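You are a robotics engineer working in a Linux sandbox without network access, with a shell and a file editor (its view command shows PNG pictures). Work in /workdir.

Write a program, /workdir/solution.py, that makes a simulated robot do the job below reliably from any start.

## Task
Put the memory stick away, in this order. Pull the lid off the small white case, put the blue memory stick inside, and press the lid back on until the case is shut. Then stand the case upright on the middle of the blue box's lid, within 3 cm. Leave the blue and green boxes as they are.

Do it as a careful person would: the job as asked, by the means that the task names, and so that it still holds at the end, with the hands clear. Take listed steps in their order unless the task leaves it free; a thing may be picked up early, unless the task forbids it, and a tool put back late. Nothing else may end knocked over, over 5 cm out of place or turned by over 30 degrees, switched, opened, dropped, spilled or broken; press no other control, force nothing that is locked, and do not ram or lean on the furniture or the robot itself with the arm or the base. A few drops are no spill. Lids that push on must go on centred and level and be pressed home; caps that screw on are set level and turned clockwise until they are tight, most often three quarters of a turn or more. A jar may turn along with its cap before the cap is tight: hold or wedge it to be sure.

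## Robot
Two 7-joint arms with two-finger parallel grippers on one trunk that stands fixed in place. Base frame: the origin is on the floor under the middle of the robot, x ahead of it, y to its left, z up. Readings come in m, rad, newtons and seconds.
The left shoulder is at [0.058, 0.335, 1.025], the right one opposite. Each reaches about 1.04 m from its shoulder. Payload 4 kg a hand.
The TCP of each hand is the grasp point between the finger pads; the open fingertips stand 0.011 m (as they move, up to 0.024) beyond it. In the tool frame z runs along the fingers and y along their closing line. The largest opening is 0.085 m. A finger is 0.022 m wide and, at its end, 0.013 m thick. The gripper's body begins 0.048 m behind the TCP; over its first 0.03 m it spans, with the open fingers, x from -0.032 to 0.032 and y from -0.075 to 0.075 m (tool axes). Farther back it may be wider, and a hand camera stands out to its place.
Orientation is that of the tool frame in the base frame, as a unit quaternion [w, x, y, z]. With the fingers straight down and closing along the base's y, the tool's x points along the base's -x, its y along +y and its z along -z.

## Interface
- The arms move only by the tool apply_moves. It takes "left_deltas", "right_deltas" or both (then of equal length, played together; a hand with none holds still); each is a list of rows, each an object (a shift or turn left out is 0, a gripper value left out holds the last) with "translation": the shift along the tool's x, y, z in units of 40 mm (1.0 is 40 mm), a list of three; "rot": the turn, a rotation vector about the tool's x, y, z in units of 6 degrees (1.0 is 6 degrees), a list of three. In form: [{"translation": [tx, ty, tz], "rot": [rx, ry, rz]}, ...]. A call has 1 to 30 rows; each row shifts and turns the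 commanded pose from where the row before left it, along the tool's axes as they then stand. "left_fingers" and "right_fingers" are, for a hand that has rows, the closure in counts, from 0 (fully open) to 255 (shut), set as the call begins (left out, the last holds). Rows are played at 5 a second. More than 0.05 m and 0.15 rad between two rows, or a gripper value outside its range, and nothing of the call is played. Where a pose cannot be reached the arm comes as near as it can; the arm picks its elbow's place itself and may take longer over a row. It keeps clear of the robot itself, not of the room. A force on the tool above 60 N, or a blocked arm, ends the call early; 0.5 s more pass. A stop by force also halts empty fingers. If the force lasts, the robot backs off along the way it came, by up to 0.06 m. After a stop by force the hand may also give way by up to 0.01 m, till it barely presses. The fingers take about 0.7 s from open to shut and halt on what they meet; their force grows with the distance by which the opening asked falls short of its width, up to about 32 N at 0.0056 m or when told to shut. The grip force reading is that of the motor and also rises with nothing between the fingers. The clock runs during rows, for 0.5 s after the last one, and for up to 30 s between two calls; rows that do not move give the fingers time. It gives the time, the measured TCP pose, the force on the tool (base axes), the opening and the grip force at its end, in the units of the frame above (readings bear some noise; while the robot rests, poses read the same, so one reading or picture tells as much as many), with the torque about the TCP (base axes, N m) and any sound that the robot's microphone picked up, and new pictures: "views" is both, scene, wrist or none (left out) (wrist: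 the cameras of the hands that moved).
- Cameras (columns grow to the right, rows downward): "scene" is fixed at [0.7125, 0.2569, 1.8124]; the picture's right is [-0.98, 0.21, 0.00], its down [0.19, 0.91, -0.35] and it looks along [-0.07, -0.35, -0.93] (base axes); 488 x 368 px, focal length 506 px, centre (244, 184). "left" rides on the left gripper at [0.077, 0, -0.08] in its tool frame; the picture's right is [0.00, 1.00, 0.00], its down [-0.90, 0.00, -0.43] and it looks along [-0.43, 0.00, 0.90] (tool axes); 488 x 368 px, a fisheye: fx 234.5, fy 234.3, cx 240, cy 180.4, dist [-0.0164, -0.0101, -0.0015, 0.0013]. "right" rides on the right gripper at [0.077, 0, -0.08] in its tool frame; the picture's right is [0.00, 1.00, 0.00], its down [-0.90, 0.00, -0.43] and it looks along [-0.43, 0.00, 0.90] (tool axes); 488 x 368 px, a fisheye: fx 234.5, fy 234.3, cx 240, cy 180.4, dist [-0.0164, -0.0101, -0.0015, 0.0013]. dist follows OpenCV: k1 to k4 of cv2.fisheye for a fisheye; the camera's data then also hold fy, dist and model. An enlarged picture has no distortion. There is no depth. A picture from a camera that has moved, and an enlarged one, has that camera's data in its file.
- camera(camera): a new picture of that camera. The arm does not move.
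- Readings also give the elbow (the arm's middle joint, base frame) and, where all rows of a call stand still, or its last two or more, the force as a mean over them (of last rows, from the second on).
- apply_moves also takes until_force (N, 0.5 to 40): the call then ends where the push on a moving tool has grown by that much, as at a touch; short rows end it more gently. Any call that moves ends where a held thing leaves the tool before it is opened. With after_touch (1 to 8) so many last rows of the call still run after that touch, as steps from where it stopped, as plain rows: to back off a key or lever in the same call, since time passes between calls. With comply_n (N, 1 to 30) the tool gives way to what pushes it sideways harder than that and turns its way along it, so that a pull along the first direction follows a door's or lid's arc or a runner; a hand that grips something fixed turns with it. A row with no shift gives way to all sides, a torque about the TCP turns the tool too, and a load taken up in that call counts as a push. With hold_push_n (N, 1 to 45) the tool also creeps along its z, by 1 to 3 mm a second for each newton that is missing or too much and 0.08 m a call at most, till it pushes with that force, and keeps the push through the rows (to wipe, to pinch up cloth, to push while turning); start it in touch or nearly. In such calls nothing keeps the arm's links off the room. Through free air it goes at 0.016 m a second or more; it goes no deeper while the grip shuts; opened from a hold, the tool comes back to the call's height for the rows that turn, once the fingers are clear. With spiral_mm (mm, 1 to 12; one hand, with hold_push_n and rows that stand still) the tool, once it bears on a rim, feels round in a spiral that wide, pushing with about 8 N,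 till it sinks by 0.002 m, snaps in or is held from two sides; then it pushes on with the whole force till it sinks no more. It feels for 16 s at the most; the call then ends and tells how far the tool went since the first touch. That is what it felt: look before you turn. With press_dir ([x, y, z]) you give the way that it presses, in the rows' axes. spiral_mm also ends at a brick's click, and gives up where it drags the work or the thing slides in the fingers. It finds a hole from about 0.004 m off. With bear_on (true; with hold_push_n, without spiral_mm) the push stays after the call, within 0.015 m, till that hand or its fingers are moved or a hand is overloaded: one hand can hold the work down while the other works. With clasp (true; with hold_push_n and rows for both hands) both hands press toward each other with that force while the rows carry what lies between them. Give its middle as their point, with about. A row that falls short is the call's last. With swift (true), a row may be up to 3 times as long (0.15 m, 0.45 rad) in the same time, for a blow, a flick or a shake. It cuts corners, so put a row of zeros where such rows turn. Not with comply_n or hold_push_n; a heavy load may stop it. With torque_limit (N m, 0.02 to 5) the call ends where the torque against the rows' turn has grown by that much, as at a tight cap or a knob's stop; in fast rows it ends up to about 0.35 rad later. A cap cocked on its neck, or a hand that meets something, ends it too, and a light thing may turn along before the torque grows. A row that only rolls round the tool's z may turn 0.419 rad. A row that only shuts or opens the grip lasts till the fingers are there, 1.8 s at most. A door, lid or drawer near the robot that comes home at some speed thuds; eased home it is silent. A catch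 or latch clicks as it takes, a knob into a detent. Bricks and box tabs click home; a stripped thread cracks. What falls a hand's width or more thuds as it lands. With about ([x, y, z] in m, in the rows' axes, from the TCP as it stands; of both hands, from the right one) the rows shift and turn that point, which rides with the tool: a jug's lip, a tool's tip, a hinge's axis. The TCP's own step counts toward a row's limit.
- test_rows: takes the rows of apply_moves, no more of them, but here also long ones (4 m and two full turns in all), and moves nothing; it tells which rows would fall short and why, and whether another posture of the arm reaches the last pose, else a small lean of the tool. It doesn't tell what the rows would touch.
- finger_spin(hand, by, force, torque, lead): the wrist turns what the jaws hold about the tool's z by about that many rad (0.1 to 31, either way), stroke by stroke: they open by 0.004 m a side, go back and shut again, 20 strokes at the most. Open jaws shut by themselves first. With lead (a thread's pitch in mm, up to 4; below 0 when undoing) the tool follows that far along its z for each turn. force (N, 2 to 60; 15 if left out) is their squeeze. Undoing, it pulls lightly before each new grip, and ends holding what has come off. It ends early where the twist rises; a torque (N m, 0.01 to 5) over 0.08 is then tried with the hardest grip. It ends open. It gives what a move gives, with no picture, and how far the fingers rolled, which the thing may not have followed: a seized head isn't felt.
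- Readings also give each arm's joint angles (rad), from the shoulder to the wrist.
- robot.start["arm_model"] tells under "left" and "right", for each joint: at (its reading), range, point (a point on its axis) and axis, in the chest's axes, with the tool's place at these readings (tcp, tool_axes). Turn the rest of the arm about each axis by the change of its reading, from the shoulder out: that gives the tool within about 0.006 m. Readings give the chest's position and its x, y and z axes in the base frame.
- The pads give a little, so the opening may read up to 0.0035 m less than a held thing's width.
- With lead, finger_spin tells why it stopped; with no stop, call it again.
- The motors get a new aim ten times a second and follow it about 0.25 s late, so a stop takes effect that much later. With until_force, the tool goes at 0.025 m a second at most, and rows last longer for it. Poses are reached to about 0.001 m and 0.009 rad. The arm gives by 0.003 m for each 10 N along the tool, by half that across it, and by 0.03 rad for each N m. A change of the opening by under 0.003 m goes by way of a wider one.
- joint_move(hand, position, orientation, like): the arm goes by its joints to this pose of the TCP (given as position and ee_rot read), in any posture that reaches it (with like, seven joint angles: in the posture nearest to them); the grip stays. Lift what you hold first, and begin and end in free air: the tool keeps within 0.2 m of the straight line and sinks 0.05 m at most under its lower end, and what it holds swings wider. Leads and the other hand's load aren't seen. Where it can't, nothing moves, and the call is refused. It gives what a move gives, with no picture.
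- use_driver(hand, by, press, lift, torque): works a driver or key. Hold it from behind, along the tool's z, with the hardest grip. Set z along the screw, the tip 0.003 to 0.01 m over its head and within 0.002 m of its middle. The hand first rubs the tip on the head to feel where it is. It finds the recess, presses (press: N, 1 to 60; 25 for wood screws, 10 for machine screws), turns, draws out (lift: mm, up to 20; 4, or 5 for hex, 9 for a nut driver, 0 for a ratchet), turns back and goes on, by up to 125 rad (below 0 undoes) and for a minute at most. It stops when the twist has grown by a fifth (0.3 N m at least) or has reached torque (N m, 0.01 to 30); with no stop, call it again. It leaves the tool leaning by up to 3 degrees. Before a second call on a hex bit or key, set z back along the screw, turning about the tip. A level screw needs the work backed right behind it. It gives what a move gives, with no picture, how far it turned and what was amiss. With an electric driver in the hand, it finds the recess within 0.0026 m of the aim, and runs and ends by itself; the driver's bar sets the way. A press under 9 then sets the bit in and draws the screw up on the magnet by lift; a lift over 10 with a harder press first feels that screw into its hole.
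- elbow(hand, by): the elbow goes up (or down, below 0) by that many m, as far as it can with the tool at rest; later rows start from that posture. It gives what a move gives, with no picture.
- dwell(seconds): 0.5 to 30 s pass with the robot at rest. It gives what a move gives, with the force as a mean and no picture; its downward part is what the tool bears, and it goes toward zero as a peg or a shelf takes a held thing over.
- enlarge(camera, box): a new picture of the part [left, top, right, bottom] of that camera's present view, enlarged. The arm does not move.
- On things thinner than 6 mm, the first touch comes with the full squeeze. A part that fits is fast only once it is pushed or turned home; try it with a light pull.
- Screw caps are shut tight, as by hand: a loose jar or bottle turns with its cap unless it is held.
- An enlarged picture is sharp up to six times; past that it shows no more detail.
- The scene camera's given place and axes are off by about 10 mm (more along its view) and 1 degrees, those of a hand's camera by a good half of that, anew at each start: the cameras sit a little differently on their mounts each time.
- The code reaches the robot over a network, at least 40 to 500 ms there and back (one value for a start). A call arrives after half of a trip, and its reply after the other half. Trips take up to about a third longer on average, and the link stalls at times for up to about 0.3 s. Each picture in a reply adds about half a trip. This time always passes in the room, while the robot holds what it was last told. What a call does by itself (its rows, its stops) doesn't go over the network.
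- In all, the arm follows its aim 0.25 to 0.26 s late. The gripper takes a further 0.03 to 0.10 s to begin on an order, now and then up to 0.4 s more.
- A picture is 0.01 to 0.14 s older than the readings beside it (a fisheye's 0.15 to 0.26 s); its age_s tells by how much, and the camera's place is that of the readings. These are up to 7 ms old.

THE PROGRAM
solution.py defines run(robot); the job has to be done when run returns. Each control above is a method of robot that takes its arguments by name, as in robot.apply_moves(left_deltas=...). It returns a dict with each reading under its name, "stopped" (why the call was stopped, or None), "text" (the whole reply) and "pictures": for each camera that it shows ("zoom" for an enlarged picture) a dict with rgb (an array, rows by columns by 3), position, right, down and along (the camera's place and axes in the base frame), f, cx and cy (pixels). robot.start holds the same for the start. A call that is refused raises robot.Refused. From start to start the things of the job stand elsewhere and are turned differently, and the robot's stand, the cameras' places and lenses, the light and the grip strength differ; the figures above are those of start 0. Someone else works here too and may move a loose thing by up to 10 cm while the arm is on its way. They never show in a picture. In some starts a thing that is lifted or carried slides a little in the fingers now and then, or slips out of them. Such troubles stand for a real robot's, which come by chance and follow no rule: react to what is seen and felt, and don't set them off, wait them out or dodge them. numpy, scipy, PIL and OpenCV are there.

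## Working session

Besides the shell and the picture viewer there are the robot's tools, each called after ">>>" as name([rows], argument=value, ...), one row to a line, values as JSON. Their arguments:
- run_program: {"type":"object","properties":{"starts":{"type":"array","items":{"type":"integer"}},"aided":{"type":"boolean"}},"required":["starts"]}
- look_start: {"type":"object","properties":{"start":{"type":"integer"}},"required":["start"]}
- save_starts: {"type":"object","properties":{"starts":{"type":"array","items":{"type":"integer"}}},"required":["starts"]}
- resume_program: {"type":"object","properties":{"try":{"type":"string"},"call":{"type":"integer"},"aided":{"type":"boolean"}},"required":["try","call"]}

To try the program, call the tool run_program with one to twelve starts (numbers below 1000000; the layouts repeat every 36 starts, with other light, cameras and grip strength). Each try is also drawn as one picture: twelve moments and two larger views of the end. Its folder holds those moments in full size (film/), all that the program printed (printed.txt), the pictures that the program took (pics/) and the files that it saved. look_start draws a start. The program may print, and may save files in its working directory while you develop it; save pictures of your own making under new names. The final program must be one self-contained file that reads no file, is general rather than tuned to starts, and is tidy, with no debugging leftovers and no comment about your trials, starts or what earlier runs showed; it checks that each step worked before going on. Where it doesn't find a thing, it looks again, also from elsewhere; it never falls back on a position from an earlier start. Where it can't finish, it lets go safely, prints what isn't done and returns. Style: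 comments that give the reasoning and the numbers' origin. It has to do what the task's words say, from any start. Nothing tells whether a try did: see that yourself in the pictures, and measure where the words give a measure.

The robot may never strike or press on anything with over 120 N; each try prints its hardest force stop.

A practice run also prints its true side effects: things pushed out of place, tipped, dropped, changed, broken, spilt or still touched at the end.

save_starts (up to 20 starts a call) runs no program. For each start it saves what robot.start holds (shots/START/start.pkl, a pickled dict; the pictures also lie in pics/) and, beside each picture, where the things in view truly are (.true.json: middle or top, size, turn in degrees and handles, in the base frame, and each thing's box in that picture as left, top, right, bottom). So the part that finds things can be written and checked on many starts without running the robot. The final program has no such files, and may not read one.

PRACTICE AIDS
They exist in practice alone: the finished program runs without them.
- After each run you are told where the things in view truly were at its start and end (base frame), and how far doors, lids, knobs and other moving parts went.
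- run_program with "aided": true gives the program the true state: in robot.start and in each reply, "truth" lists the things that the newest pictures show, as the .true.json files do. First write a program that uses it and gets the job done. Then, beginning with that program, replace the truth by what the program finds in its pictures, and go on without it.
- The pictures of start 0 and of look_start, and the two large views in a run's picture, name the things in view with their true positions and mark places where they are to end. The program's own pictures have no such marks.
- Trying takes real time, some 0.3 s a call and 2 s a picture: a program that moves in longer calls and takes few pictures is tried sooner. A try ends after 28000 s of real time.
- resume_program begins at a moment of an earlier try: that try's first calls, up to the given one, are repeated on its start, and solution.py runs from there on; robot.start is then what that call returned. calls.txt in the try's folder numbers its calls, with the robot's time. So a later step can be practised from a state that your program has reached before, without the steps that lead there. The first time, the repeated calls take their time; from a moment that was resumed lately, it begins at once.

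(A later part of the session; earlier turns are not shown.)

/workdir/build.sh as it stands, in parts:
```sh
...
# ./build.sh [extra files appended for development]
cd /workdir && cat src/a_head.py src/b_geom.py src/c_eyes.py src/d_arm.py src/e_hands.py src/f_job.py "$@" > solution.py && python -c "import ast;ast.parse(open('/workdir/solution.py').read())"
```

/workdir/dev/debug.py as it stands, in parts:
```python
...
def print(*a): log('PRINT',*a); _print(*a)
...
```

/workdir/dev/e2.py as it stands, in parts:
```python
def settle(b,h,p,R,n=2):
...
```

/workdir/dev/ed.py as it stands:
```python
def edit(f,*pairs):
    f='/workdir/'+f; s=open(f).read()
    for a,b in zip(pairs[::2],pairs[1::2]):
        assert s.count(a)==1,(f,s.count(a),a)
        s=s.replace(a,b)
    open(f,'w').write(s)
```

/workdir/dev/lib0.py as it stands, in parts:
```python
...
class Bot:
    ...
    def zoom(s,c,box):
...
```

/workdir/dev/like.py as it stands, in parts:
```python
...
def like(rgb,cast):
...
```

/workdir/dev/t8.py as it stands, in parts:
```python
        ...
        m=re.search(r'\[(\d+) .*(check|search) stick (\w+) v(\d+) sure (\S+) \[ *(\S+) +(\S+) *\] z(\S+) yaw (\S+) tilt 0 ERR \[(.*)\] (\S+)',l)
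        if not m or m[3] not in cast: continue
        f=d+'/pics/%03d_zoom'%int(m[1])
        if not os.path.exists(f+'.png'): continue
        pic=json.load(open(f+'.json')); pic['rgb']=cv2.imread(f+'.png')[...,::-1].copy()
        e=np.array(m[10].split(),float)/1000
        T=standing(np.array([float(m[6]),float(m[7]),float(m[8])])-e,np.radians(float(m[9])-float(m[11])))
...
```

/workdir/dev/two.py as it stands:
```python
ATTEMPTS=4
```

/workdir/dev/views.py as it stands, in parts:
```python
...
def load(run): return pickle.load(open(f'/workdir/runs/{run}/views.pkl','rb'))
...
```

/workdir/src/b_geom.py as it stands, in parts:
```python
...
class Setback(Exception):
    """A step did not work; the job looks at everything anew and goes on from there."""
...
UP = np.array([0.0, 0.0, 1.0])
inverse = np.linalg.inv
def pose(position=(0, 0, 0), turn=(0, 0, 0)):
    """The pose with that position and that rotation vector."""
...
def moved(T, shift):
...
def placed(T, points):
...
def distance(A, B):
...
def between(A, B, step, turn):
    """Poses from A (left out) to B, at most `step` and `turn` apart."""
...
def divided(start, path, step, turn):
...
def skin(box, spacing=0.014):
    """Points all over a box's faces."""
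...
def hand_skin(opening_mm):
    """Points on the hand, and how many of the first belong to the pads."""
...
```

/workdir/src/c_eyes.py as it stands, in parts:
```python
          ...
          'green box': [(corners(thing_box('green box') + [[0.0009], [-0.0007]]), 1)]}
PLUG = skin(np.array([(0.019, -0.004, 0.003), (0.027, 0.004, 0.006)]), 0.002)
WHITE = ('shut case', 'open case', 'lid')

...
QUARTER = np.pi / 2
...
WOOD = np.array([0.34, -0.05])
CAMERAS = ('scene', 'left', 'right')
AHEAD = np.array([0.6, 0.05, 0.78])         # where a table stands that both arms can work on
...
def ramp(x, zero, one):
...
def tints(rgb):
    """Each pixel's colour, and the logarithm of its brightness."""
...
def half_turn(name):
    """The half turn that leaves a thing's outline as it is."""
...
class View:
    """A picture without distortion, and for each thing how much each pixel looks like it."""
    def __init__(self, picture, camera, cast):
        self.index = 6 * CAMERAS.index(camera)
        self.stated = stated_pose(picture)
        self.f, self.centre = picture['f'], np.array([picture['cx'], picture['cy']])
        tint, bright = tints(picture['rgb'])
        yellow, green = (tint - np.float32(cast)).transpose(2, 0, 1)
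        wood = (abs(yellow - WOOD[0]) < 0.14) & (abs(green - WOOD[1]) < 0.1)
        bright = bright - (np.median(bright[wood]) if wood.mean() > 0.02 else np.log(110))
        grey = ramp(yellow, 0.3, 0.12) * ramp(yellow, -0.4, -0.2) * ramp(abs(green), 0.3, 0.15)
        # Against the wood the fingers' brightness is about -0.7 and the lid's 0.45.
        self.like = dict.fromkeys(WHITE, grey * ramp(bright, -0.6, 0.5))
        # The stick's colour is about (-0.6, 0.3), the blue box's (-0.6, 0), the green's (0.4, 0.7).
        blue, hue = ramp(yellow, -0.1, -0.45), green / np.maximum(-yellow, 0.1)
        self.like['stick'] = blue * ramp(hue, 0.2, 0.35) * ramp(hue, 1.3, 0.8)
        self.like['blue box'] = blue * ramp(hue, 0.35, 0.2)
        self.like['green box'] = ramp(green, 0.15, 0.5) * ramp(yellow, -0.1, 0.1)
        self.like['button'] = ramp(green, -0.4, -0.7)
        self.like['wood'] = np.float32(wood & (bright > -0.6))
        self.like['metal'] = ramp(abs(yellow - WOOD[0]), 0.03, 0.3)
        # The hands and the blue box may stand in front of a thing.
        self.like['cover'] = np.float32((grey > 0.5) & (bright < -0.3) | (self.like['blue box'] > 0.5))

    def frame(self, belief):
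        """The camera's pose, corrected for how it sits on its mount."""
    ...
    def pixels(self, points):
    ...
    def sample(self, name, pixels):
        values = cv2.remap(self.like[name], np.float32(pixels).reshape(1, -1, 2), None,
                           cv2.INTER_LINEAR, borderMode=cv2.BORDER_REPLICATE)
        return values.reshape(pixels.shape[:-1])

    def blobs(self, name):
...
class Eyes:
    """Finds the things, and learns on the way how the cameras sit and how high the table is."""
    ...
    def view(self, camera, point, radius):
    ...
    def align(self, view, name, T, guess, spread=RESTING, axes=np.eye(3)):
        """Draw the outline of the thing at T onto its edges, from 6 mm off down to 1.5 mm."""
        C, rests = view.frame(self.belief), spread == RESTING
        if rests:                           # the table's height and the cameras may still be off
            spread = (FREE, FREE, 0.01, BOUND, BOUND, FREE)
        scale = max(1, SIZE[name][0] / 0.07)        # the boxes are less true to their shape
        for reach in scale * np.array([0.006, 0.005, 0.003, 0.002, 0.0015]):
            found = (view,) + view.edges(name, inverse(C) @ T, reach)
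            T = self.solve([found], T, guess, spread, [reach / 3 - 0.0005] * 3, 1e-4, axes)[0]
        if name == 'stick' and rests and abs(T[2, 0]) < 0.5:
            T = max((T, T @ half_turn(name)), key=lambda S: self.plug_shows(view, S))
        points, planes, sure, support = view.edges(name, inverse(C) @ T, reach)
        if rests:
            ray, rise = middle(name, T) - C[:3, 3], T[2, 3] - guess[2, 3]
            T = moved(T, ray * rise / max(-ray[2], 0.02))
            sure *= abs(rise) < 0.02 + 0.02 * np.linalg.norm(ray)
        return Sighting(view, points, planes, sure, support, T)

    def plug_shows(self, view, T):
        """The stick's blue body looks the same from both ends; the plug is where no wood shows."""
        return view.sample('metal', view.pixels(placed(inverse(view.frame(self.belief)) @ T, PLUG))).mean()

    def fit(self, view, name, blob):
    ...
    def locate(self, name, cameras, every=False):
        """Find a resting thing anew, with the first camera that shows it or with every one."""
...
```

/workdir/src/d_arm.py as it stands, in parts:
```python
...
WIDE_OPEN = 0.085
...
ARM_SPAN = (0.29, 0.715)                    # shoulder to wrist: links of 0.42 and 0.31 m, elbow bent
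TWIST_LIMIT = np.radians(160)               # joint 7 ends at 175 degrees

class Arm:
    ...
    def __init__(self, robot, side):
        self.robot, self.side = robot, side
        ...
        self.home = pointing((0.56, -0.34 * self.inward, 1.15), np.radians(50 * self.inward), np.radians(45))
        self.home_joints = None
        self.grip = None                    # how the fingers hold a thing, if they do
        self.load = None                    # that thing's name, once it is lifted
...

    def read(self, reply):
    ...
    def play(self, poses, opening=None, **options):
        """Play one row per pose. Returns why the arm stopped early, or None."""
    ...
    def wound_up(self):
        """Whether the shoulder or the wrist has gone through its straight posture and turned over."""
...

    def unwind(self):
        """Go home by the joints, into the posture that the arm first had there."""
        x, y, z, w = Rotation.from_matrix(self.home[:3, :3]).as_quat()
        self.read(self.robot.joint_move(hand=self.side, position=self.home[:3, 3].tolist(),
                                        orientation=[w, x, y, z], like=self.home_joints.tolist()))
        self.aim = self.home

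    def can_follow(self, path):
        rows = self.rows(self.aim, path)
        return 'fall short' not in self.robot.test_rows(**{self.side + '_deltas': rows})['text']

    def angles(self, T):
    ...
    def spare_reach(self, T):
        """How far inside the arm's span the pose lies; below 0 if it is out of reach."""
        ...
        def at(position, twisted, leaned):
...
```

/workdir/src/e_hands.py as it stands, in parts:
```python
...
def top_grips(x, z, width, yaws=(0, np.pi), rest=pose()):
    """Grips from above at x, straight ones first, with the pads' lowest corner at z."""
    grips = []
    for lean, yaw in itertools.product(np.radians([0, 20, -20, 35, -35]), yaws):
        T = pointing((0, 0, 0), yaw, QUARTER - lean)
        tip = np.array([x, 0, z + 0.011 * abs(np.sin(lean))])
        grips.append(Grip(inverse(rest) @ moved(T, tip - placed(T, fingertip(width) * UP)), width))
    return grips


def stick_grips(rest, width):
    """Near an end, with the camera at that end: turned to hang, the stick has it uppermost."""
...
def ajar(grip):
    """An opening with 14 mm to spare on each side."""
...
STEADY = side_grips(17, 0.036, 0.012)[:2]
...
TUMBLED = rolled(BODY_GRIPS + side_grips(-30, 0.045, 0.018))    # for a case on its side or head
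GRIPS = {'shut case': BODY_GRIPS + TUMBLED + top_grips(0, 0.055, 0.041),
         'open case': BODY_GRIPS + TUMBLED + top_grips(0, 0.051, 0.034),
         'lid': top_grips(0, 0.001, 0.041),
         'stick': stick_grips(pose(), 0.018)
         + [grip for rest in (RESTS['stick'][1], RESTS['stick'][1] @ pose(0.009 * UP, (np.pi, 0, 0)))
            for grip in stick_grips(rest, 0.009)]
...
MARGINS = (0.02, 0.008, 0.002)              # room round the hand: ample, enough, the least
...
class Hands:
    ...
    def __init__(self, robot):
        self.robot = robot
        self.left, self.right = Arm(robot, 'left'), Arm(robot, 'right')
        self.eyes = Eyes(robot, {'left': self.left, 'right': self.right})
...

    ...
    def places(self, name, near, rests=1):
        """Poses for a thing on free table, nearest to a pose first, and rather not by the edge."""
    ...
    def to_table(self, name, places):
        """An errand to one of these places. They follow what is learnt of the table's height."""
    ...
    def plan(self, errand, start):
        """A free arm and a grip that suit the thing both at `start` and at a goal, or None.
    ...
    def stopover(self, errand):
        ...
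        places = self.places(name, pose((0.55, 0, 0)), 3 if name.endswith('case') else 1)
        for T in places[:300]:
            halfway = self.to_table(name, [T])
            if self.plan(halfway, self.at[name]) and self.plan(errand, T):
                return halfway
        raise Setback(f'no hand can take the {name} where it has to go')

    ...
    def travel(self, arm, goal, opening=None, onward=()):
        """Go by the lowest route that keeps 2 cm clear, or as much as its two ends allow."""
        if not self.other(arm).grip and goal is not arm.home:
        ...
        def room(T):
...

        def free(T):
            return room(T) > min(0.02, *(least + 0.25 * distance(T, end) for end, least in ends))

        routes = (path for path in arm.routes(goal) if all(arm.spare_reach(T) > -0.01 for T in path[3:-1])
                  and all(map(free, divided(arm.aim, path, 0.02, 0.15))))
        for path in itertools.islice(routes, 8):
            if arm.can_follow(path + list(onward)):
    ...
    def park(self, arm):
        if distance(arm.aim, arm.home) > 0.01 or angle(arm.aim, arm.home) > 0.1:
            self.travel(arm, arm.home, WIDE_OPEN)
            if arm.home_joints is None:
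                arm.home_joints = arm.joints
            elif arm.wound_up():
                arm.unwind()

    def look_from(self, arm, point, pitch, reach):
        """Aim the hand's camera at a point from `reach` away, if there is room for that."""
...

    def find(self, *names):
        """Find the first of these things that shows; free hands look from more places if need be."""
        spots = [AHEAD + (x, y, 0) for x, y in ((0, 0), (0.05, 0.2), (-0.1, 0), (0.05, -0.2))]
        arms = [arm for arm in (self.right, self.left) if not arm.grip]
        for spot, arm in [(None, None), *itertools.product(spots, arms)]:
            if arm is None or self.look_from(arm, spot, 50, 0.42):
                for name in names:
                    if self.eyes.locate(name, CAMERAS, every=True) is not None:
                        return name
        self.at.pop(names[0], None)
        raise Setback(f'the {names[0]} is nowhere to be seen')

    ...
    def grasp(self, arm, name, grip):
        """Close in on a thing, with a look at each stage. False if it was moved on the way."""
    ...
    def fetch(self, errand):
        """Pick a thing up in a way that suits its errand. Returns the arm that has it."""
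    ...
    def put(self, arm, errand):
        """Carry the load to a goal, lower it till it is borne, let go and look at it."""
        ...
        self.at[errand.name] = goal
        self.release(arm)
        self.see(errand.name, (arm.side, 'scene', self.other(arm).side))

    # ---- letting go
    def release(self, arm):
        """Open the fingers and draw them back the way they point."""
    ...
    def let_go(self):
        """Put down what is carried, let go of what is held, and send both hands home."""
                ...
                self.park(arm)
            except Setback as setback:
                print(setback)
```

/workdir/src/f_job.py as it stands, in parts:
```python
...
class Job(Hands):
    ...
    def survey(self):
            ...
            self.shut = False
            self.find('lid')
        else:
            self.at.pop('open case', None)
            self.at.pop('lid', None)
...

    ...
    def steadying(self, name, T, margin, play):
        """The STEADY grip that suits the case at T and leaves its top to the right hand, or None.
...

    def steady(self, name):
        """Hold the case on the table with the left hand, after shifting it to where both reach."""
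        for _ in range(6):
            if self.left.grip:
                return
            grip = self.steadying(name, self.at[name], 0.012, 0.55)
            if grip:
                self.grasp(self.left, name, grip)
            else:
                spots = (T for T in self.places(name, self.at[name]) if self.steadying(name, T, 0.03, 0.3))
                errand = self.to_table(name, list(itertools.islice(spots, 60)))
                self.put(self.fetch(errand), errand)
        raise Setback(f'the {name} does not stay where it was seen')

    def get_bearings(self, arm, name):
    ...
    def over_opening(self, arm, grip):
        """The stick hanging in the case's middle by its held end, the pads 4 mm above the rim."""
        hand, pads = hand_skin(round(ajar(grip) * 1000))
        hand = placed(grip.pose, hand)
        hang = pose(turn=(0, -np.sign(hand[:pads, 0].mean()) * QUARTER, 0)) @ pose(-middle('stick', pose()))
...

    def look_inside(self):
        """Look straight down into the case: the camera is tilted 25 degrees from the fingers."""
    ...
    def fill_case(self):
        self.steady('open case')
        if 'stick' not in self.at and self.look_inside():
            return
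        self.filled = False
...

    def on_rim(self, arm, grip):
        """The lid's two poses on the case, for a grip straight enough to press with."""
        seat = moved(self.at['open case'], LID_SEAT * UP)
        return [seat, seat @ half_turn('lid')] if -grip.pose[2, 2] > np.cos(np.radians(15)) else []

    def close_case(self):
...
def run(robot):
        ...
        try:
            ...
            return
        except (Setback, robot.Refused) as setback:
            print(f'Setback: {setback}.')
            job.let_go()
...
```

View /workdir/dev/m1.png

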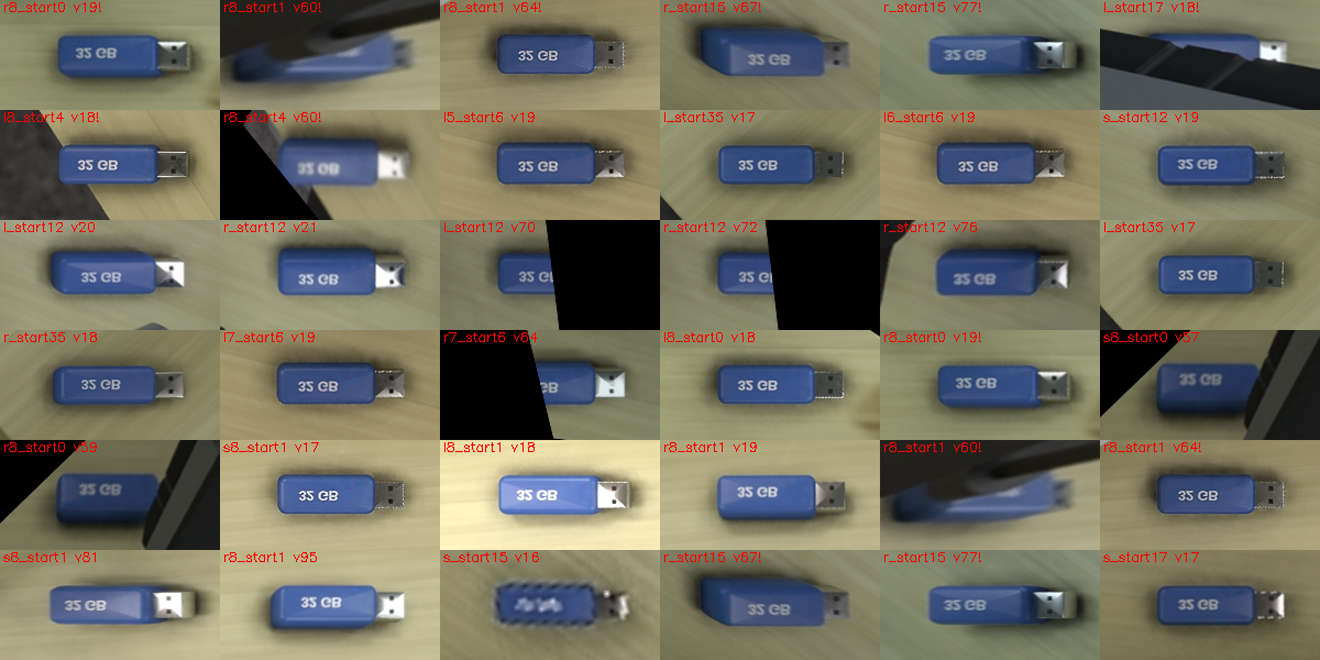

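```bash
cd /workdir/dev && python - <<'EOF'
s=open('t8.py').read()
s=s.replace("        f=d+'/pics/%03d_zoom'%int(m[1])\n        if not os.path.exists(f+'.png'): continue\n","        t=thumb(d+'/v%03d.jpg'%int(m[4])); f=min(TH,key=lambda k:abs(TH[k]-t).mean())[:-4]\n")
s=s.replace("    cast={}\n","    cast={}; TH={f:thumb(f) for f in glob.glob(d+'/pics/*zoom.png')}\n")
s=s.replace("out=[]\n","out=[]\ndef thumb(f): return cv2.resize(cv2.imread(f),(24,24),interpolation=cv2.INTER_AREA).astype(float)\n")
s=s.replace("        if not m or m[3] not in cast: continue\n","        if not m: continue\n")
s=s.replace("        e=np.array","        if m[3] not in cast:\n            tint,b=tints(pic['rgb']); cast[m[3]]=np.median(tint[(b>np.percentile(b,50))&(b<np.percentile(b,90))],0)-WOOD\n        e=np.array")
s=s[:s.index("ims=[]")]
open('t8.py','w').write(s)
EOF
python t8.py
python - <<'EOF'
import sys; sys.path.insert(0,'/workdir/dev')
from ed import edit
edit('src/c_eyes.py',
"PLUG = skin(np.array([(0.019, -0.004, 0.003), (0.027, 0.004, 0.006)]), 0.002)\n",
"""PLUG = skin(np.array([(0.020, -0.005, 0.004), (0.028, 0.005, 0.0067)]), 0.0015)
BY_PLUG = [(0, 0.014, -0.003), (0, -0.014, -0.003), (0.017, 0, -0.003)]
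""",
"        self.like['metal'] = ramp(abs(yellow - WOOD[0]), 0.03, 0.3)\n","        self.like['shade'] = np.dstack([yellow, green, bright / 2])      # shadows count for less\n",
"        return values.reshape(pixels.shape[:-1])\n","        return values.reshape(pixels.shape[:-1] + self.like[name].shape[2:])\n",
'''        """The stick's blue body looks the same from both ends; the plug is where no wood shows."""
        return view.sample('metal', view.pixels(placed(inverse(view.frame(self.belief)) @ T, PLUG))).mean()
''','''        """The blue body is alike at both ends. The plug, bright or dark, differs from all round it."""
        on, *around = (view.pixels(placed(inverse(view.frame(self.belief)) @ T, PLUG + shift))
                       for shift in [0] + BY_PLUG)
        return min(np.mean(np.linalg.norm(view.sample('shade', on) - np.median(view.sample('shade', off), axis=0), axis=1)
                           .clip(0, 0.3) * (1 - view.sample('stick', on))) for off in around)
''')
EOF
cat > t9.py <<'EOF'
from vis import *
R=[]
for tag,pic,cam,cast,T,b,bad in pickle.load(open('sticks.pkl','rb')):
    E=Eyes.__new__(Eyes); E.belief=b; v=View(pic,cam,cast); ray=T[:3,3]-v.stated[:3,3]; ray/=np.linalg.norm(ray)
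    R.append((E.plug_shows(v,T)-E.plug_shows(v,T@half_turn('stick')),E.plug_shows(v,T),tag,cam,bad,ray@T[:3,0]))
R.sort()
for r in R[:16]: print('%.3f %.3f %s %s %s %.2f'%r)
print(np.percentile([r[0] for r in R],[10,25,50,90]))
EOF
python t9.py
```

```text
153 14
-0.062 0.038 018_start15 v77 right True -0.96
0.023 0.184 018_start17 v108 left False 0.90
0.023 0.189 018_start17 v83 left False 0.89
0.023 0.197 018_start17 v58 left False 0.89
0.024 0.191 018_start17 v133 left False 0.89
0.040 0.211 017_start35 v69 right False 0.85
0.045 0.212 017_start35 v68 right False 0.85
0.058 0.212 018_start27 v62 left False 0.70
0.079 0.210 018_start15 v57 left False 0.80
0.081 0.227 018_start24 v58 right False 0.64
0.087 0.201 017_start35 v70 right False 0.85
0.099 0.242 017_start12 v70 left False 0.79
0.103 0.286 018_start17 v73 left False 0.71
0.103 0.285 018_start17 v98 left False 0.71
0.106 0.288 018_start17 v123 left False 0.71
0.114 0.264 017_start35 v67 right False 0.79
[0.11500036 0.18596584 0.22502817 0.26383536]
```

```bash
cd /workdir/dev && python - <<'EOF'
from ed import edit
edit('src/c_eyes.py',
'''        on, *around = (view.pixels(placed(inverse(view.frame(self.belief)) @ T, PLUG + shift))
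                       for shift in [0] + BY_PLUG)
        return min(np.mean(np.linalg.norm(view.sample('shade', on) - np.median(view.sample('shade', off), axis=0), axis=1)
                           .clip(0, 0.3) * (1 - view.sample('stick', on))) for off in around)
''','''        T = inverse(view.frame(self.belief)) @ T
        plug, *around = (view.sample('shade', view.pixels(placed(T, PLUG + by))) for by in [0] + BY_PLUG)
        not_blue = 1 - view.sample('stick', view.pixels(placed(T, PLUG)))
        return min(np.mean(not_blue * ramp(np.linalg.norm(plug - np.median(beside, axis=0), axis=1), 0, 0.3))
                   for beside in around)
''',
'''        if name == 'stick' and rests and abs(T[2, 0]) < 0.5:
            T = max((T, T @ half_turn(name)), key=lambda S: self.plug_shows(view, S))
''','''        lying_stick = name == 'stick' and rests and abs(T[2, 0]) < 0.5
        if lying_stick and self.plug_shows(view, T @ half_turn(name)) > self.plug_shows(view, T) + 0.1:
            T = T @ half_turn(name)
''')
edit('src/d_arm.py',
'''    def unwind(self):
        """Go home by the joints, into the posture that the arm first had there."""
        x, y, z, w = Rotation.from_matrix(self.home[:3, :3]).as_quat()
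        self.read(self.robot.joint_move(hand=self.side, position=self.home[:3, 3].tolist(),
                                        orientation=[w, x, y, z], like=self.home_joints.tolist()))
        self.aim = self.home
''','''    def unwind(self):
        """Rise by feel to home's height and go there by the joints, into its usual posture."""
        above = moved(self.aim, max(0, (self.home - self.aim)[2, 3]) * UP)
        self.play(between(self.aim, above, 0.01, 1), until_force=4)
        if self.pose[2, 3] < self.home[2, 3] - 0.05:
            raise Setback(f'the {self.side} arm cannot get clear')
        x, y, z, w = Rotation.from_matrix(self.home[:3, :3]).as_quat()
        self.read(self.robot.joint_move(hand=self.side, position=self.home[:3, 3].tolist(),
                                        orientation=[w, x, y, z], like=self.home_joints.tolist()))
        self.aim = self.home
''',
"        self.home_joints = None\n","        self.home_joints = np.radians([-25 * self.inward, 13, 3 * self.inward, 90, -47, 73, 90])\n")
edit('src/e_hands.py',
'''    """Grips from above at x, straight ones first, with the pads' lowest corner at z."""
    grips = []
    for lean, yaw in itertools.product(np.radians([0, 20, -20, 35, -35]), yaws):
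''','''    """Grips from above at x, straight ones first, with the pads' lowest corner at z.

    Leaning farther toward its camera, the hand would see a flat thing nearly edge on.
    """
    grips = []
    for lean, yaw in itertools.product(np.radians([0, 20, -20, 35]), yaws):
''',
'''         'lid': top_grips(0, 0.001, 0.041),
         'stick': stick_grips(pose(), 0.018)
''','''         'lid': top_grips(0, 0.001, 0.041) + LENGTHWISE,
         'stick': stick_grips(pose(), 0.018) + LENGTHWISE
''',
"GRIPS = {","LENGTHWISE = top_grips(0, 0.001, 0.058, (QUARTER, -QUARTER))    # for what lies alongside the boxes\nGRIPS = {",
'''        for T in places[:300]:
            halfway = self.to_table(name, [T])
            if self.plan(halfway, self.at[name]) and self.plan(errand, T):
                return halfway
''','''        if self.plan(self.to_table(name, [self.at[name]]), self.at[name]):      # it can be had at all
            for T in places[:300]:
                halfway = self.to_table(name, [T])
                if self.plan(halfway, self.at[name]) and self.plan(errand, T):
                    return halfway
''',
'''"""Go by the lowest route that keeps 2 cm clear, or as much as its two ends allow."""''','''"""Go by the lowest route with ample room, else with enough, or what its two ends allow."""''',
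'''        def free(T):
            return room(T) > min(0.02, *(least + 0.25 * distance(T, end) for end, least in ends))

        routes = (path for path in arm.routes(goal) if all(arm.spare_reach(T) > -0.01 for T in path[3:-1])
                  and all(map(free, divided(arm.aim, path, 0.02, 0.15))))
''','''        def free(T, margin):
            return room(T) > min(margin, *(least + 0.25 * distance(T, end) for end, least in ends))

        routes = (path for margin in MARGINS[:2] for path in arm.routes(goal)
                  if all(arm.spare_reach(T) > -0.01 for T in path[3:-1])
                  and all(free(T, margin) for T in divided(arm.aim, path, 0.02, 0.15)))
''',
'''            self.travel(arm, arm.home, WIDE_OPEN)
            if arm.home_joints is None:
                arm.home_joints = arm.joints
            elif arm.wound_up():
                arm.unwind()
''','''            try:
                self.travel(arm, arm.home, WIDE_OPEN)
            except Setback:
                arm.unwind()
            if arm.wound_up():
                arm.unwind()
''',
'''    def find(self, *names):
        """Find the first of these things that shows; free hands look from more places if need be."""
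        spots = [AHEAD + (x, y, 0) for x, y in ((0, 0), (0.05, 0.2), (-0.1, 0), (0.05, -0.2))]
        arms = [arm for arm in (self.right, self.left) if not arm.grip]
        for spot, arm in [(None, None), *itertools.product(spots, arms)]:
            if arm is None or self.look_from(arm, spot, 50, 0.42):
                for name in names:
                    if self.eyes.locate(name, CAMERAS, every=True) is not None:
                        return name
''','''    def outlooks(self):
        """Change the cameras' views step by step, beginning with the hands that may be in the way."""
        yield
        self.let_go()
        yield
        for spot in ((0, 0, 0), (0.05, 0.2, 0), (-0.1, 0, 0), (0.05, -0.2, 0)):
            for arm in (self.right, self.left):
                if self.look_from(arm, AHEAD + spot, 50, 0.42):
                    yield

    def find(self, *names):
        """Find the first of these things that shows, from more places if need be."""
        for _ in self.outlooks():
            for name in names:
                if self.eyes.locate(name, CAMERAS, every=True) is not None:
                    return name
''')
edit('src/f_job.py',
'''    def steady(self, name):
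        """Hold the case on the table with the left hand, after shifting it to where both reach."""
        for _ in range(6):
            if self.left.grip:
                return
            grip = self.steadying(name, self.at[name], 0.012, 0.55)
            if grip:
                self.grasp(self.left, name, grip)
            else:
                spots = (T for T in self.places(name, self.at[name]) if self.steadying(name, T, 0.03, 0.3))
                errand = self.to_table(name, list(itertools.islice(spots, 60)))
                self.put(self.fetch(errand), errand)
        raise Setback(f'the {name} does not stay where it was seen')
''','''    def settle(self, name):
        """Shift the case, if need be, to where both hands reach it. Returns its STEADY grip."""
        for _ in range(4):
            grip = self.steadying(name, self.at[name], 0.012, 0.55)
            if grip:
                return grip
            spots = (T for T in self.places(name, self.at[name]) if self.steadying(name, T, 0.03, 0.3))
            errand = self.to_table(name, list(itertools.islice(spots, 60)))
            self.put(self.fetch(errand), errand)
        raise Setback(f'the {name} does not stay where it was put')

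    def steady(self, name):
        """Hold the case on the table with the left hand."""
        if not any(self.left.grip or self.grasp(self.left, name, self.settle(name)) for _ in range(4)):
            raise Setback(f'the {name} does not stay where it was seen')
''',
'''        hand, pads = hand_skin(round(ajar(grip) * 1000))
''','''        if grip.width > 0.03:               # held lengthwise
            return []
        hand, pads = hand_skin(round(ajar(grip) * 1000))
''',
'''        self.steady('open case')
        if 'stick' not in self.at and self.look_inside():
''','''        if not self.left.grip:
            self.settle('open case')
        if 'stick' not in self.at and self.look_inside():
''',
'''        self.find('lid')
        # The lid waits''','''        self.find('lid')
        self.steady('open case')
        # The lid waits''',
'''        return [seat, seat @ half_turn('lid')] if -grip.pose[2, 2] > np.cos(np.radians(15)) else []
''','''        suitable = -grip.pose[2, 2] > np.cos(np.radians(15)) and grip.width < 0.05
        return [seat, seat @ half_turn('lid')] if suitable else []
''',
"for a grip straight enough to press with","for a grip across it that is straight enough to press with")
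EOF
grep -h "travel .* \[ *0.56 *-*0.34  *1.15\]" ../runs/018_*/log.txt | sed 's/.*travel \(\w*\).* tw/\1/' | sort | uniq | awk 'NR%6==0' | head -14
```

```text
left -51 [-43, 14, -21, 89, -41, 69, 85] [0.13 0.4  1.43]
left -51 [-69, 24, -64, 88, -21, 60, 69] [0.11 0.48 1.41]
left -51 [-72, 27, -71, 88, -14, 58, 64] [0.1  0.51 1.4 ]
left -51 [12, 16, 51, 91, -58, 83, 98] [0.18 0.31 1.43]
right 51 [-30, 12, -4, 90, -46, 71, 89] [ 0.14 -0.38  1.43]
right 51 [-40, 14, -18, 89, -42, 69, 86] [ 0.13 -0.4   1.43]
right 51 [-5, 13, 28, 90, -53, 77, 94] [ 0.16 -0.35  1.44]
right 51 [10, 17, 50, 90, -59, 84, 98] [ 0.19 -0.32  1.43]
```

```bash
cd /workdir/dev && python - <<'EOF'
from ed import edit
edit('src/d_arm.py',
"        self.home_joints = np.radians([-25 * self.inward, 13, 3 * self.inward, 90, -47, 73, 90])\n","",
"like=self.home_joints.tolist()","like=HOME_JOINTS",
"TWIST_LIMIT = ","HOME_JOINTS = [-0.44, 0.23, 0.05, 1.57, -0.82, 1.27, 1.57]      # either arm at rest, elbow up\nTWIST_LIMIT = ")
edit('src/e_hands.py',
"        self.robot = robot\n","        self.troubles = (Setback, robot.Refused)\n",
'''            except Setback:
                arm.unwind()''','''            except self.troubles:
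                arm.unwind()''',
'''        except Setback:
            if arm.load''','''        except self.troubles:
            if arm.load''',
'''            except Setback as setback:
                print(setback)''','''            except self.troubles as trouble:
                print(f'Setback: {trouble}.')''')
edit('src/f_job.py',
'''        self.release(arm)
        self.steady('open case')
        if not self.look_inside():''','''        self.release(arm)
        if not self.look_inside():''',
'''        except (Setback, robot.Refused) as setback:
            print(f'Setback: {setback}.')''','''        except job.troubles as trouble:
            print(f'Setback: {trouble}.')''')
EOF
cd /workdir; grep -n "self.robot" src/e_hands.py src/f_job.py; ./build.sh dev/two.py dev/debug.py
```

```text
(no output)
```

>>> run_program(starts=[17,35,15,4,2,3,5,8,13,19,31,33], aided=true)

```text
start 17: the program ran to its end; ended at 662 s after 578 calls; force stops 0; side effects: none; picture: runs/019_start17/film.png
truly, at the start (base frame, m): small case middle [0.71, 0.085, 0.82], turned 107.0 degrees; usb stick middle [0.754, -0.144, 0.789], turned -51.0 degrees; box lid middle [0.86, -0.049, 0.963], turned 112.0 degrees; small case lid middle [0.71, 0.085, 0.855], turned 107.0 degrees
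truly, at the end (base frame, m): small case middle [0.852, -0.02, 1.011], turned 120.0 degrees; usb stick middle [0.852, -0.021, 1.005], turned -67.0 degrees; box lid middle [0.86, -0.049, 0.963], turned 113.0 degrees; stop button middle [0.91, 0.284, 0.884], slid to 0.0 (shut 0.0, open 0.006); small case lid middle [0.851, -0.02, 1.046], turned 120.0 degrees
truly, parts that move: stop button slides from 0 (shut) to 6 (open) mm: 0 at the start, 0 to 0 on the way, 0 at the end
Setback: the case does not stand on the middle of the box.
Setback: the lid is nowhere to be seen.
Setback: the open case is not to be seen.
Setback: the lid is nowhere to be seen.
Not done: shut the case, stand the case on the blue box.
662 s, cpu 109

start 35: the program ran to its end; ended at 407 s after 237 calls; force stops 0; side effects: none; picture: runs/019_start35/film.png
truly, at the start (base frame, m): small case middle [0.675, 0.05, 0.82], turned 107.0 degrees; usb stick middle [0.575, 0.152, 0.789], turned -3.0 degrees; box lid middle [0.824, -0.084, 0.963], turned 112.0 degrees; small case lid middle [0.675, 0.05, 0.855], turned 107.0 degrees
truly, at the end (base frame, m): small case middle [0.827, -0.085, 1.011], turned 120.0 degrees; usb stick middle [0.826, -0.084, 1.009], turned -53.0 degrees; box lid middle [0.824, -0.084, 0.963], turned 113.0 degrees; small case lid middle [0.827, -0.085, 1.046], turned 120.0 degrees; stop button middle [0.875, 0.249, 0.884], slid to 0.0 (shut 0.0, open 0.006); box middle [0.824, -0.084, 0.912], turned 113.0 degrees
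truly, parts that move: stop button slides from 0 (shut) to 6 (open) mm: 0 at the start, 0 to 0 on the way, 0 at the end
Done: the stick is in the shut case, which stands on the blue box.
404 s, cpu 36

start 15: the program ran to its end; ended at 405 s after 238 calls; force stops 0; side effects: none; picture: runs/019_start15/film.png
truly, at the start (base frame, m): small case middle [0.64, 0.156, 0.82], turned 107.0 degrees; usb stick middle [0.652, -0.059, 0.789], turned -80.0 degrees; box lid middle [0.789, 0.022, 0.963], turned 112.0 degrees; box middle [0.789, 0.022, 0.912], turned 112.0 degrees; small case lid middle [0.64, 0.156, 0.855], turned 107.0 degrees
truly, at the end (base frame, m): small case middle [0.79, 0.022, 1.011], turned 120.0 degrees; box lid middle [0.789, 0.022, 0.963], turned 112.0 degrees; stop button middle [0.839, 0.355, 0.884], slid to 0.0 (shut 0.0, open 0.006); small case lid middle [0.79, 0.022, 1.046], turned 119.0 degrees; stop button box middle [0.852, 0.389, 0.827], turned 69.0 degrees
truly, parts that move: stop button slides from 0 (shut) to 6 (open) mm: 0 at the start, 0 to 0 on the way, 0 at the end
Done: the stick is in the shut case, which stands on the blue box.
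401 s, cpu 36

start 4: the program ran to its end; ended at 412 s after 260 calls; force stops 0; side effects: none; picture: runs/019_start4/film.png
truly, at the start (base frame, m): small case middle [0.675, 0.121, 0.82], turned 107.0 degrees; usb stick middle [0.453, -0.049, 0.789], turned 78.0 degrees; box lid middle [0.824, -0.014, 0.963], turned 113.0 degrees
truly, at the end (base frame, m): small case middle [0.825, -0.011, 1.011], turned 120.0 degrees; usb stick middle [0.822, -0.005, 1.009], turned -86.0 degrees; box lid middle [0.824, -0.014, 0.963], turned 113.0 degrees; stop button middle [0.875, 0.32, 0.884], slid to 0.0 (shut 0.0, open 0.006); small case lid middle [0.825, -0.011, 1.046], turned 120.0 degrees
truly, parts that move: stop button slides from 0 (shut) to 6 (open) mm: 0 at the start, 0 to 0 on the way, 0 at the end
Setback: the right arm stopped: stopped in row 22 (right hand): the held thing left the tool; the commanded pose is now the measured one.
Done: the stick is in the shut case, which stands on the blue box.
410 s, cpu 39

start 2: the program ran to its end; ended at 295 s after 210 calls; force stops 0; side effects: none; picture: runs/019_start2/film.png
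truly, at the start (base frame, m): small case middle [0.675, 0.121, 0.82], turned 107.0 degrees; usb stick middle [0.566, -0.08, 0.789], turned -139.0 degrees; box lid middle [0.824, -0.014, 0.963], turned 112.0 degrees; small case lid middle [0.675, 0.121, 0.855], turned 107.0 degrees
truly, at the end (base frame, m): small case middle [0.827, -0.017, 1.011], turned 120.0 degrees; usb stick middle [0.825, -0.017, 1.009], turned -49.0 degrees; box lid middle [0.824, -0.014, 0.963], turned 113.0 degrees; stop button middle [0.875, 0.32, 0.884], slid to 0.0 (shut 0.0, open 0.006); small case lid middle [0.827, -0.017, 1.046], turned 119.0 degrees
truly, parts that move: stop button slides from 0 (shut) to 6 (open) mm: 0 at the start, 0 to 0 on the way, 0 at the end
Done: the stick is in the shut case, which stands on the blue box.
294 s, cpu 29

start 3: the program ran to its end; ended at 477 s after 257 calls; force stops 0; side effects: none; picture: runs/019_start3/film.png
truly, at the start (base frame, m): small case middle [0.71, 0.085, 0.82], turned 107.0 degrees; usb stick middle [0.612, -0.091, 0.789], turned -72.0 degrees; box lid middle [0.86, -0.049, 0.963], turned 112.0 degrees
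truly, at the end (base frame, m): small case middle [0.859, -0.049, 1.011], turned 119.0 degrees; box lid middle [0.86, -0.049, 0.963], turned 112.0 degrees; small case lid middle [0.859, -0.049, 1.046], turned 120.0 degrees; stop button middle [0.91, 0.284, 0.884], slid to 0.0 (shut 0.0, open 0.006)
truly, parts that move: stop button slides from 0 (shut) to 6 (open) mm: 0 at the start, 0 to 0 on the way, 0 at the end
Done: the stick is in the shut case, which stands on the blue box.
472 s, cpu 35

start 5: the program ran to its end; ended at 372 s after 215 calls; force stops 0; side effects: none; picture: runs/019_start5/film.png
truly, at the start (base frame, m): small case middle [0.71, 0.156, 0.82], turned 107.0 degrees; usb stick middle [0.554, -0.059, 0.789], turned -144.0 degrees; box lid middle [0.86, 0.022, 0.963], turned 112.0 degrees
truly, at the end (base frame, m): small case middle [0.86, 0.021, 1.011], turned 121.0 degrees; usb stick middle [0.864, 0.015, 1.009], turned 92.0 degrees; box lid middle [0.86, 0.022, 0.963], turned 112.0 degrees; stop button middle [0.91, 0.355, 0.884], slid to 0.0 (shut 0.0, open 0.006); small case lid middle [0.86, 0.021, 1.046], turned 120.0 degrees
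truly, parts that move: stop button slides from 0 (shut) to 6 (open) mm: 0 at the start, 0 to 0 on the way, 0 at the end
Done: the stick is in the shut case, which stands on the blue box.
368 s, cpu 35

start 8: the program ran to its end; ended at 324 s after 237 calls; force stops 0; side effects: none; picture: runs/019_start8/film.png
truly, at the start (base frame, m): small case middle [0.71, 0.085, 0.82], turned 107.0 degrees; usb stick middle [0.587, 0.071, 0.789], turned 86.0 degrees; box lid middle [0.86, -0.049, 0.963], turned 112.0 degrees; small case lid middle [0.71, 0.085, 0.855], turned 107.0 degrees
truly, at the end (base frame, m): small case middle [0.86, -0.047, 1.011], turned 119.0 degrees; usb stick middle [0.862, -0.046, 1.009], turned 119.0 degrees; box lid middle [0.86, -0.049, 0.963], turned 112.0 degrees; small case lid middle [0.86, -0.047, 1.046], turned 119.0 degrees; stop button middle [0.91, 0.284, 0.884], slid to 0.0 (shut 0.0, open 0.006)
truly, parts that move: stop button slides from 0 (shut) to 6 (open) mm: 0 at the start, 0 to 0 on the way, 0 at the end
Done: the stick is in the shut case, which stands on the blue box.
323 s, cpu 43

start 13: the program ran to its end; ended at 423 s after 250 calls; force stops 0; side effects: none; picture: runs/019_start13/film.png
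truly, at the start (base frame, m): small case middle [0.71, 0.085, 0.82], turned 107.0 degrees; usb stick middle [0.586, 0.093, 0.789], turned -137.0 degrees; box lid middle [0.86, -0.049, 0.963], turned 112.0 degrees; small case lid middle [0.71, 0.085, 0.855], turned 107.0 degrees
truly, at the end (base frame, m): small case middle [0.859, -0.047, 1.011], turned 119.0 degrees; usb stick middle [0.861, -0.053, 1.008], turned 115.0 degrees; box lid middle [0.86, -0.049, 0.963], turned 112.0 degrees; small case lid middle [0.859, -0.047, 1.046], turned 119.0 degrees; stop button middle [0.91, 0.284, 0.884], slid to 0.0 (shut 0.0, open 0.006)
truly, parts that move: stop button slides from 0 (shut) to 6 (open) mm: 0 at the start, 0 to 0 on the way, 0 at the end
Done: the stick is in the shut case, which stands on the blue box.
420 s, cpu 46

start 19: the program ran to its end; ended at 622 s after 427 calls; force stops 0; side effects: none; picture: runs/019_start19/film.png
truly, at the start (base frame, m): small case middle [0.746, 0.121, 0.82], turned 107.0 degrees; usb stick middle [0.574, 0.092, 0.789], turned 98.0 degrees; box lid middle [0.895, -0.014, 0.963], turned 112.0 degrees
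truly, at the end (base frame, m): small case middle [0.66, -0.101, 0.82], turned 85.0 degrees; usb stick middle [0.574, 0.092, 0.789], turned 98.0 degrees; box lid middle [0.895, -0.014, 0.963], turned 112.0 degrees; small case lid middle [0.661, -0.101, 0.856], turned 85.0 degrees
truly, parts that move: stop button slides from 0 (shut) to 6 (open) mm: 0 at the start, 0 to 0 on the way, 0 at the end
Setback: the right hand cannot bring the lid to its place.
Setback: the lid is nowhere to be seen.
Setback: the lid is nowhere to be seen.
Setback: the lid is nowhere to be seen.
Not done: put the stick into the case, shut the case, stand the case on the blue box.
622 s, cpu 99

start 31: the program ran to its end; ended at 356 s after 260 calls; force stops 0; side effects: none; picture: runs/019_start31/film.png
truly, at the start (base frame, m): small case middle [0.675, 0.121, 0.82], turned 107.0 degrees; usb stick middle [0.535, 0.177, 0.789], turned 52.0 degrees; box lid middle [0.824, -0.014, 0.963], turned 113.0 degrees; small case lid middle [0.675, 0.121, 0.855], turned 107.0 degrees
truly, at the end (base frame, m): small case middle [0.826, -0.017, 1.011], turned 121.0 degrees; usb stick middle [0.821, -0.011, 1.009], turned -52.0 degrees; box lid middle [0.824, -0.014, 0.963], turned 113.0 degrees; stop button middle [0.875, 0.32, 0.884], slid to 0.0 (shut 0.0, open 0.006); small case lid middle [0.826, -0.017, 1.046], turned 120.0 degrees
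truly, parts that move: stop button slides from 0 (shut) to 6 (open) mm: 0 at the start, 0 to 0 on the way, 0 at the end
Done: the stick is in the shut case, which stands on the blue box.
355 s, cpu 37

start 33: the program ran to its end; ended at 385 s after 238 calls; force stops 0; side effects: none; picture: runs/019_start33/film.png
truly, at the start (base frame, m): small case middle [0.675, 0.121, 0.82], turned 107.0 degrees; usb stick middle [0.555, 0.169, 0.789], turned 83.0 degrees; box lid middle [0.824, -0.014, 0.963], turned 112.0 degrees
truly, at the end (base frame, m): small case middle [0.826, -0.014, 1.011], turned 120.0 degrees; usb stick middle [0.826, -0.013, 1.009], turned -59.0 degrees; box lid middle [0.824, -0.014, 0.963], turned 112.0 degrees; stop button middle [0.875, 0.32, 0.884], slid to 0.0 (shut 0.0, open 0.006); small case lid middle [0.826, -0.014, 1.046], turned 120.0 degrees
truly, parts that move: stop button slides from 0 (shut) to 6 (open) mm: 0 at the start, 0 to 0 on the way, 0 at the end
Done: the stick is in the shut case, which stands on the blue box.
383 s, cpu 34
```

```bash
cd /workdir/runs; grep -B400 -m1 "Setback" 019_start17/log.txt | sed -n '/deliver ==/,$p' | cut -c1-165; grep -A24 -m1 "Setback" 019_start17/log.txt | grep "case\|lid" | cut -c1-150; echo ======; grep -B22 -A22 -m1 "Setback" 019_start19/log.txt | grep -v "MERGE\|box" | cut -c1-165
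```

```text
[235 327s] deliver ====================
[237 328s]    glimpse shut case left v101 sure 0.81 [0.611 0.   ] z0.802 yaw 108 tilt 0 ERR [0.8 0.3 0.3] -0.1 (true tilt 0) KEPT
[238 330s]  elbow right [-0.   0.3 -0.3] [34, 51, 10, 40, -8, 90, -99] [ 0.34 -0.16  1.29]
[240 337s]  travel right [ 0.56 -0.34  1.15] az 50 pitch 45 err [0.1 1.1 0.8] tw 51 [-43, 14, -22, 89, -40, 68, 84] [ 0.13 -0.4   1.43]
[242 346s]  travel left [ 0.858 -0.036  1.028] az -60 pitch 17 err [0.1 3.7 6.1] tw -35 [-8, 71, -57, 49, -21, 28, 80] [0.45 0.39 1.17]
[243 346s]    glimpse shut case left v102 NONE
[244 346s]    check blue box scene v103 sure 1.00 [ 0.861 -0.048] z0.864 yaw 113 tilt 0 ERR [1.1 0.8 0.1] -0.3 (true tilt 0)
[244 346s]  carried shut case [ 0.854 -0.038  1.012] az -60 pitch 17
[246 349s]  felt 2.5 [ 0.8588 -0.0313  1.034 ] vs goal [ 4.3  6.9 22.5]
[249 352s]    check shut case left v104 sure 0.75 [ 0.888 -0.081] z0.993 yaw -150 tilt 87 ERR [ 18.2 -30.5 -16. ] 89.8 (true tilt 0)
[249 352s] let_go ====================
[253 362s]  travel left [0.56 0.34 1.15] az -50 pitch 45 err [ 1.9 -1.7  1.2] tw -51 [-67, 22, -60, 87, -23, 61, 71] [0.11 0.47 1.42]
[254 362s]    check blue box scene v105 sure 1.00 [ 0.861 -0.048] z0.864 yaw 113 tilt 0 ERR [1.4 0.8 0.1] -0.2 (true tilt 0)
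[255 362s]    check blue box left v106 sure 0.96 [ 0.862 -0.049] z0.864 yaw 113 tilt 0 ERR [ 2.2 -0.3  0.1] -0.3 (true tilt 0)
[256 362s]    check blue box right v107 sure 0.88 [ 0.86  -0.048] z0.864 yaw 113 tilt 0 ERR [0.4 0.9 0.1] -0.2 (true tilt 0)
[256 362s]  MERGE blue box 3 [ 0.861 -0.048] z0.864 yaw 113 tilt 0 ERR [1.2 0.8 0.2] -0.2 (true tilt 0) table 0.7852 
[257 362s]    check shut case scene v108 sure 1.00 [ 0.852 -0.018] z0.976 yaw 120 tilt 0 ERR [0.4 1.6 0.7] -0.0 (true tilt 0)
[258 362s]    check shut case left v109 sure 0.95 [ 0.853 -0.019] z0.976 yaw 120 tilt 0 ERR [0.8 1.  0.7] 0.3 (true tilt 0)
[259 362s]    check shut case right v110 sure 1.00 [ 0.851 -0.02 ] z0.976 yaw 120 tilt 0 ERR [-0.6 -0.1  0.7] -0.4 (true tilt 0)
[259 362s]  MERGE shut case 3 [ 0.852 -0.019] z0.976 yaw 120 tilt 0 ERR [0.4 1.4 0.6] 0.3 (true tilt 0) table 0.7852 
[259 362s] PRINT Setback: the case does not stand on the middle of the box.
[259 362s] PRINT Setback: the case does not stand on the middle of the box.
[269 367s]    search open case scene v118 NONE
[271 367s]    search open case left v120 sure 0.93 [ 0.852 -0.018] z0.976 yaw 120 tilt 0 ERR [0.4 1.8 0.7] -0.2 (true tilt 0)
[272 367s]    check open case right v121 NONE
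[274 367s]    search lid scene v123 NONE
[276 367s]    search lid left v125 NONE
[279 367s]    search lid right v128 NONE
[283 380s]    search lid scene v130 NONE
[285 380s]    search lid left v132 NONE
[288 380s]    search lid right v135 NONE
[292 388s]    search lid scene v137 NONE
[294 388s]    search lid left v139 NONE
[295 388s]    search lid right v140 NONE
======
[75 105s]  elbow right [-1.3  0.4 -0.5] [30, 26, 13, 99, -16, 26, 15] [ 0.23 -0.24  1.4 ]
[77 113s]  travel right [ 0.662 -0.099  0.944] az -95 pitch 90 err [-2.3  0.9 -0.5] tw -117 [36, 56, 47, 45, -37, 90, -100] [ 0.35 -0.13  1.26]
[78 113s]    check shut case right v42 sure 1.00 [ 0.66  -0.102] z0.786 yaw 85 tilt 0 ERR [-0.5 -0.9  0.5] -0.1 (true tilt 0)
[79 113s]    check shut case left v43 NONE
[80 113s]    check shut case scene v44 sure 0.84 [ 0.661 -0.101] z0.786 yaw 83 tilt 0 ERR [0.4 0.4 0.5] -1.7 (true tilt 0)
[83 123s]  felt 2.5 [ 0.661  -0.1008  0.8838] vs goal [ -0.1 -17.7  68.4]
[84 125s]  tap 0.8600 table 0.7854
[84 125s] grasp right shut case grip [] [ 0.661 -0.101  0.873] az -96 pitch 90
[86 130s]  travel right [ 0.661 -0.101  0.943] az -96 pitch 90 err [ 0.1  0.5 -0.5] tw -117 [36, 55, 46, 46, -36, 89, -100] [ 0.35 -0.13  1.26]
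[87 130s]    check shut case right v45 sure 1.00 [ 0.661 -0.101] z0.785 yaw 85 tilt 0 ERR [-0.4  0.2 -0.4] -0.1 (true tilt 0)
[88 130s]    check shut case scene v46 sure 0.85 [ 0.661 -0.101] z0.785 yaw 84 tilt 0 ERR [-0.   0.3 -0.4] -1.3 (true tilt 0)
[89 130s]    check shut case left v47 sure 0.87 [ 0.661 -0.099] z0.785 yaw 85 tilt 0 ERR [ 0.2  1.6 -0.4] -0.3 (true tilt 0)
[91 135s]    check shut case right v48 sure 1.00 [ 0.661 -0.101] z0.785 yaw 85 tilt 0 ERR [-0.3  0.1 -0.5] 0.0 (true tilt 0)
[93 138s]    check shut case right v49 sure 1.00 [ 0.661 -0.101] z0.785 yaw 85 tilt 0 ERR [-0.3  0.5 -0.5] 0.0 (true tilt 0)
[95 140s]    check shut case right v50 sure 1.00 [ 0.661 -0.101] z0.785 yaw 85 tilt 0 ERR [-0.4  0.4 -0.5] 0.0 (true tilt 0)
[97 142s]    check shut case right v51 sure 0.93 [ 0.661 -0.101] z0.785 yaw 85 tilt 0 ERR [ 0.   0.4 -0.5] -0.2 (true tilt 0)
[97 142s]  grasped True 0.0413 [0.4 0.3 0.3]
[98 146s] ['heard: pop']
[99 146s]    glimpse lid right v52 sure 0.80 [ 0.662 -0.101] z0.872 yaw 85 tilt 0 ERR [ 0.6 -0.9  0.3] 0.0 (true tilt 0) KEPT
[99 146s] PRINT Setback: the right hand cannot bring the lid to its place.
[99 146s] let_go ====================
[102 153s]    glimpse lid right v53 sure 0.83 [ 0.661 -0.1  ] z0.901 yaw 85 tilt 0 ERR [-0.3 -0.3  0.1] 0.0 (true tilt 0) KEPT
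[110 171s]  elbow right [ 1.4  0.6 -0.8] [30, 52, 28, 44, -21, 87, -106] [ 0.35 -0.17  1.28]
[112 179s]  travel right [ 0.56 -0.34  1.15] az 50 pitch 45 err [0.4 0.7 0.2] tw 51 [-36, 13, -12, 89, -43, 70, 87] [ 0.14 -0.39  1.44]
[114 187s]  travel left [0.56 0.34 1.15] az -50 pitch 45 err [-0.1 -1.6  0.8] tw -51 [-74, 30, -77, 88, -9, 57, 60] [0.11 0.53 1.39]
[114 187s] survey ====================
[121 187s]    check open case scene v60 sure 0.73 [ 0.66  -0.101] z0.785 yaw 85 tilt 0 ERR [-0.2  0.1  0.7] -0.5 (true tilt 0)
[122 187s]    check open case left v61 NONE
[123 187s]    check open case right v62 NONE
[125 187s]    search lid scene v64 NONE
[127 187s]    search lid left v66 NONE
[129 187s]    search lid right v68 NONE
[129 187s] let_go ====================
[133 203s]    search lid scene v70 NONE
```

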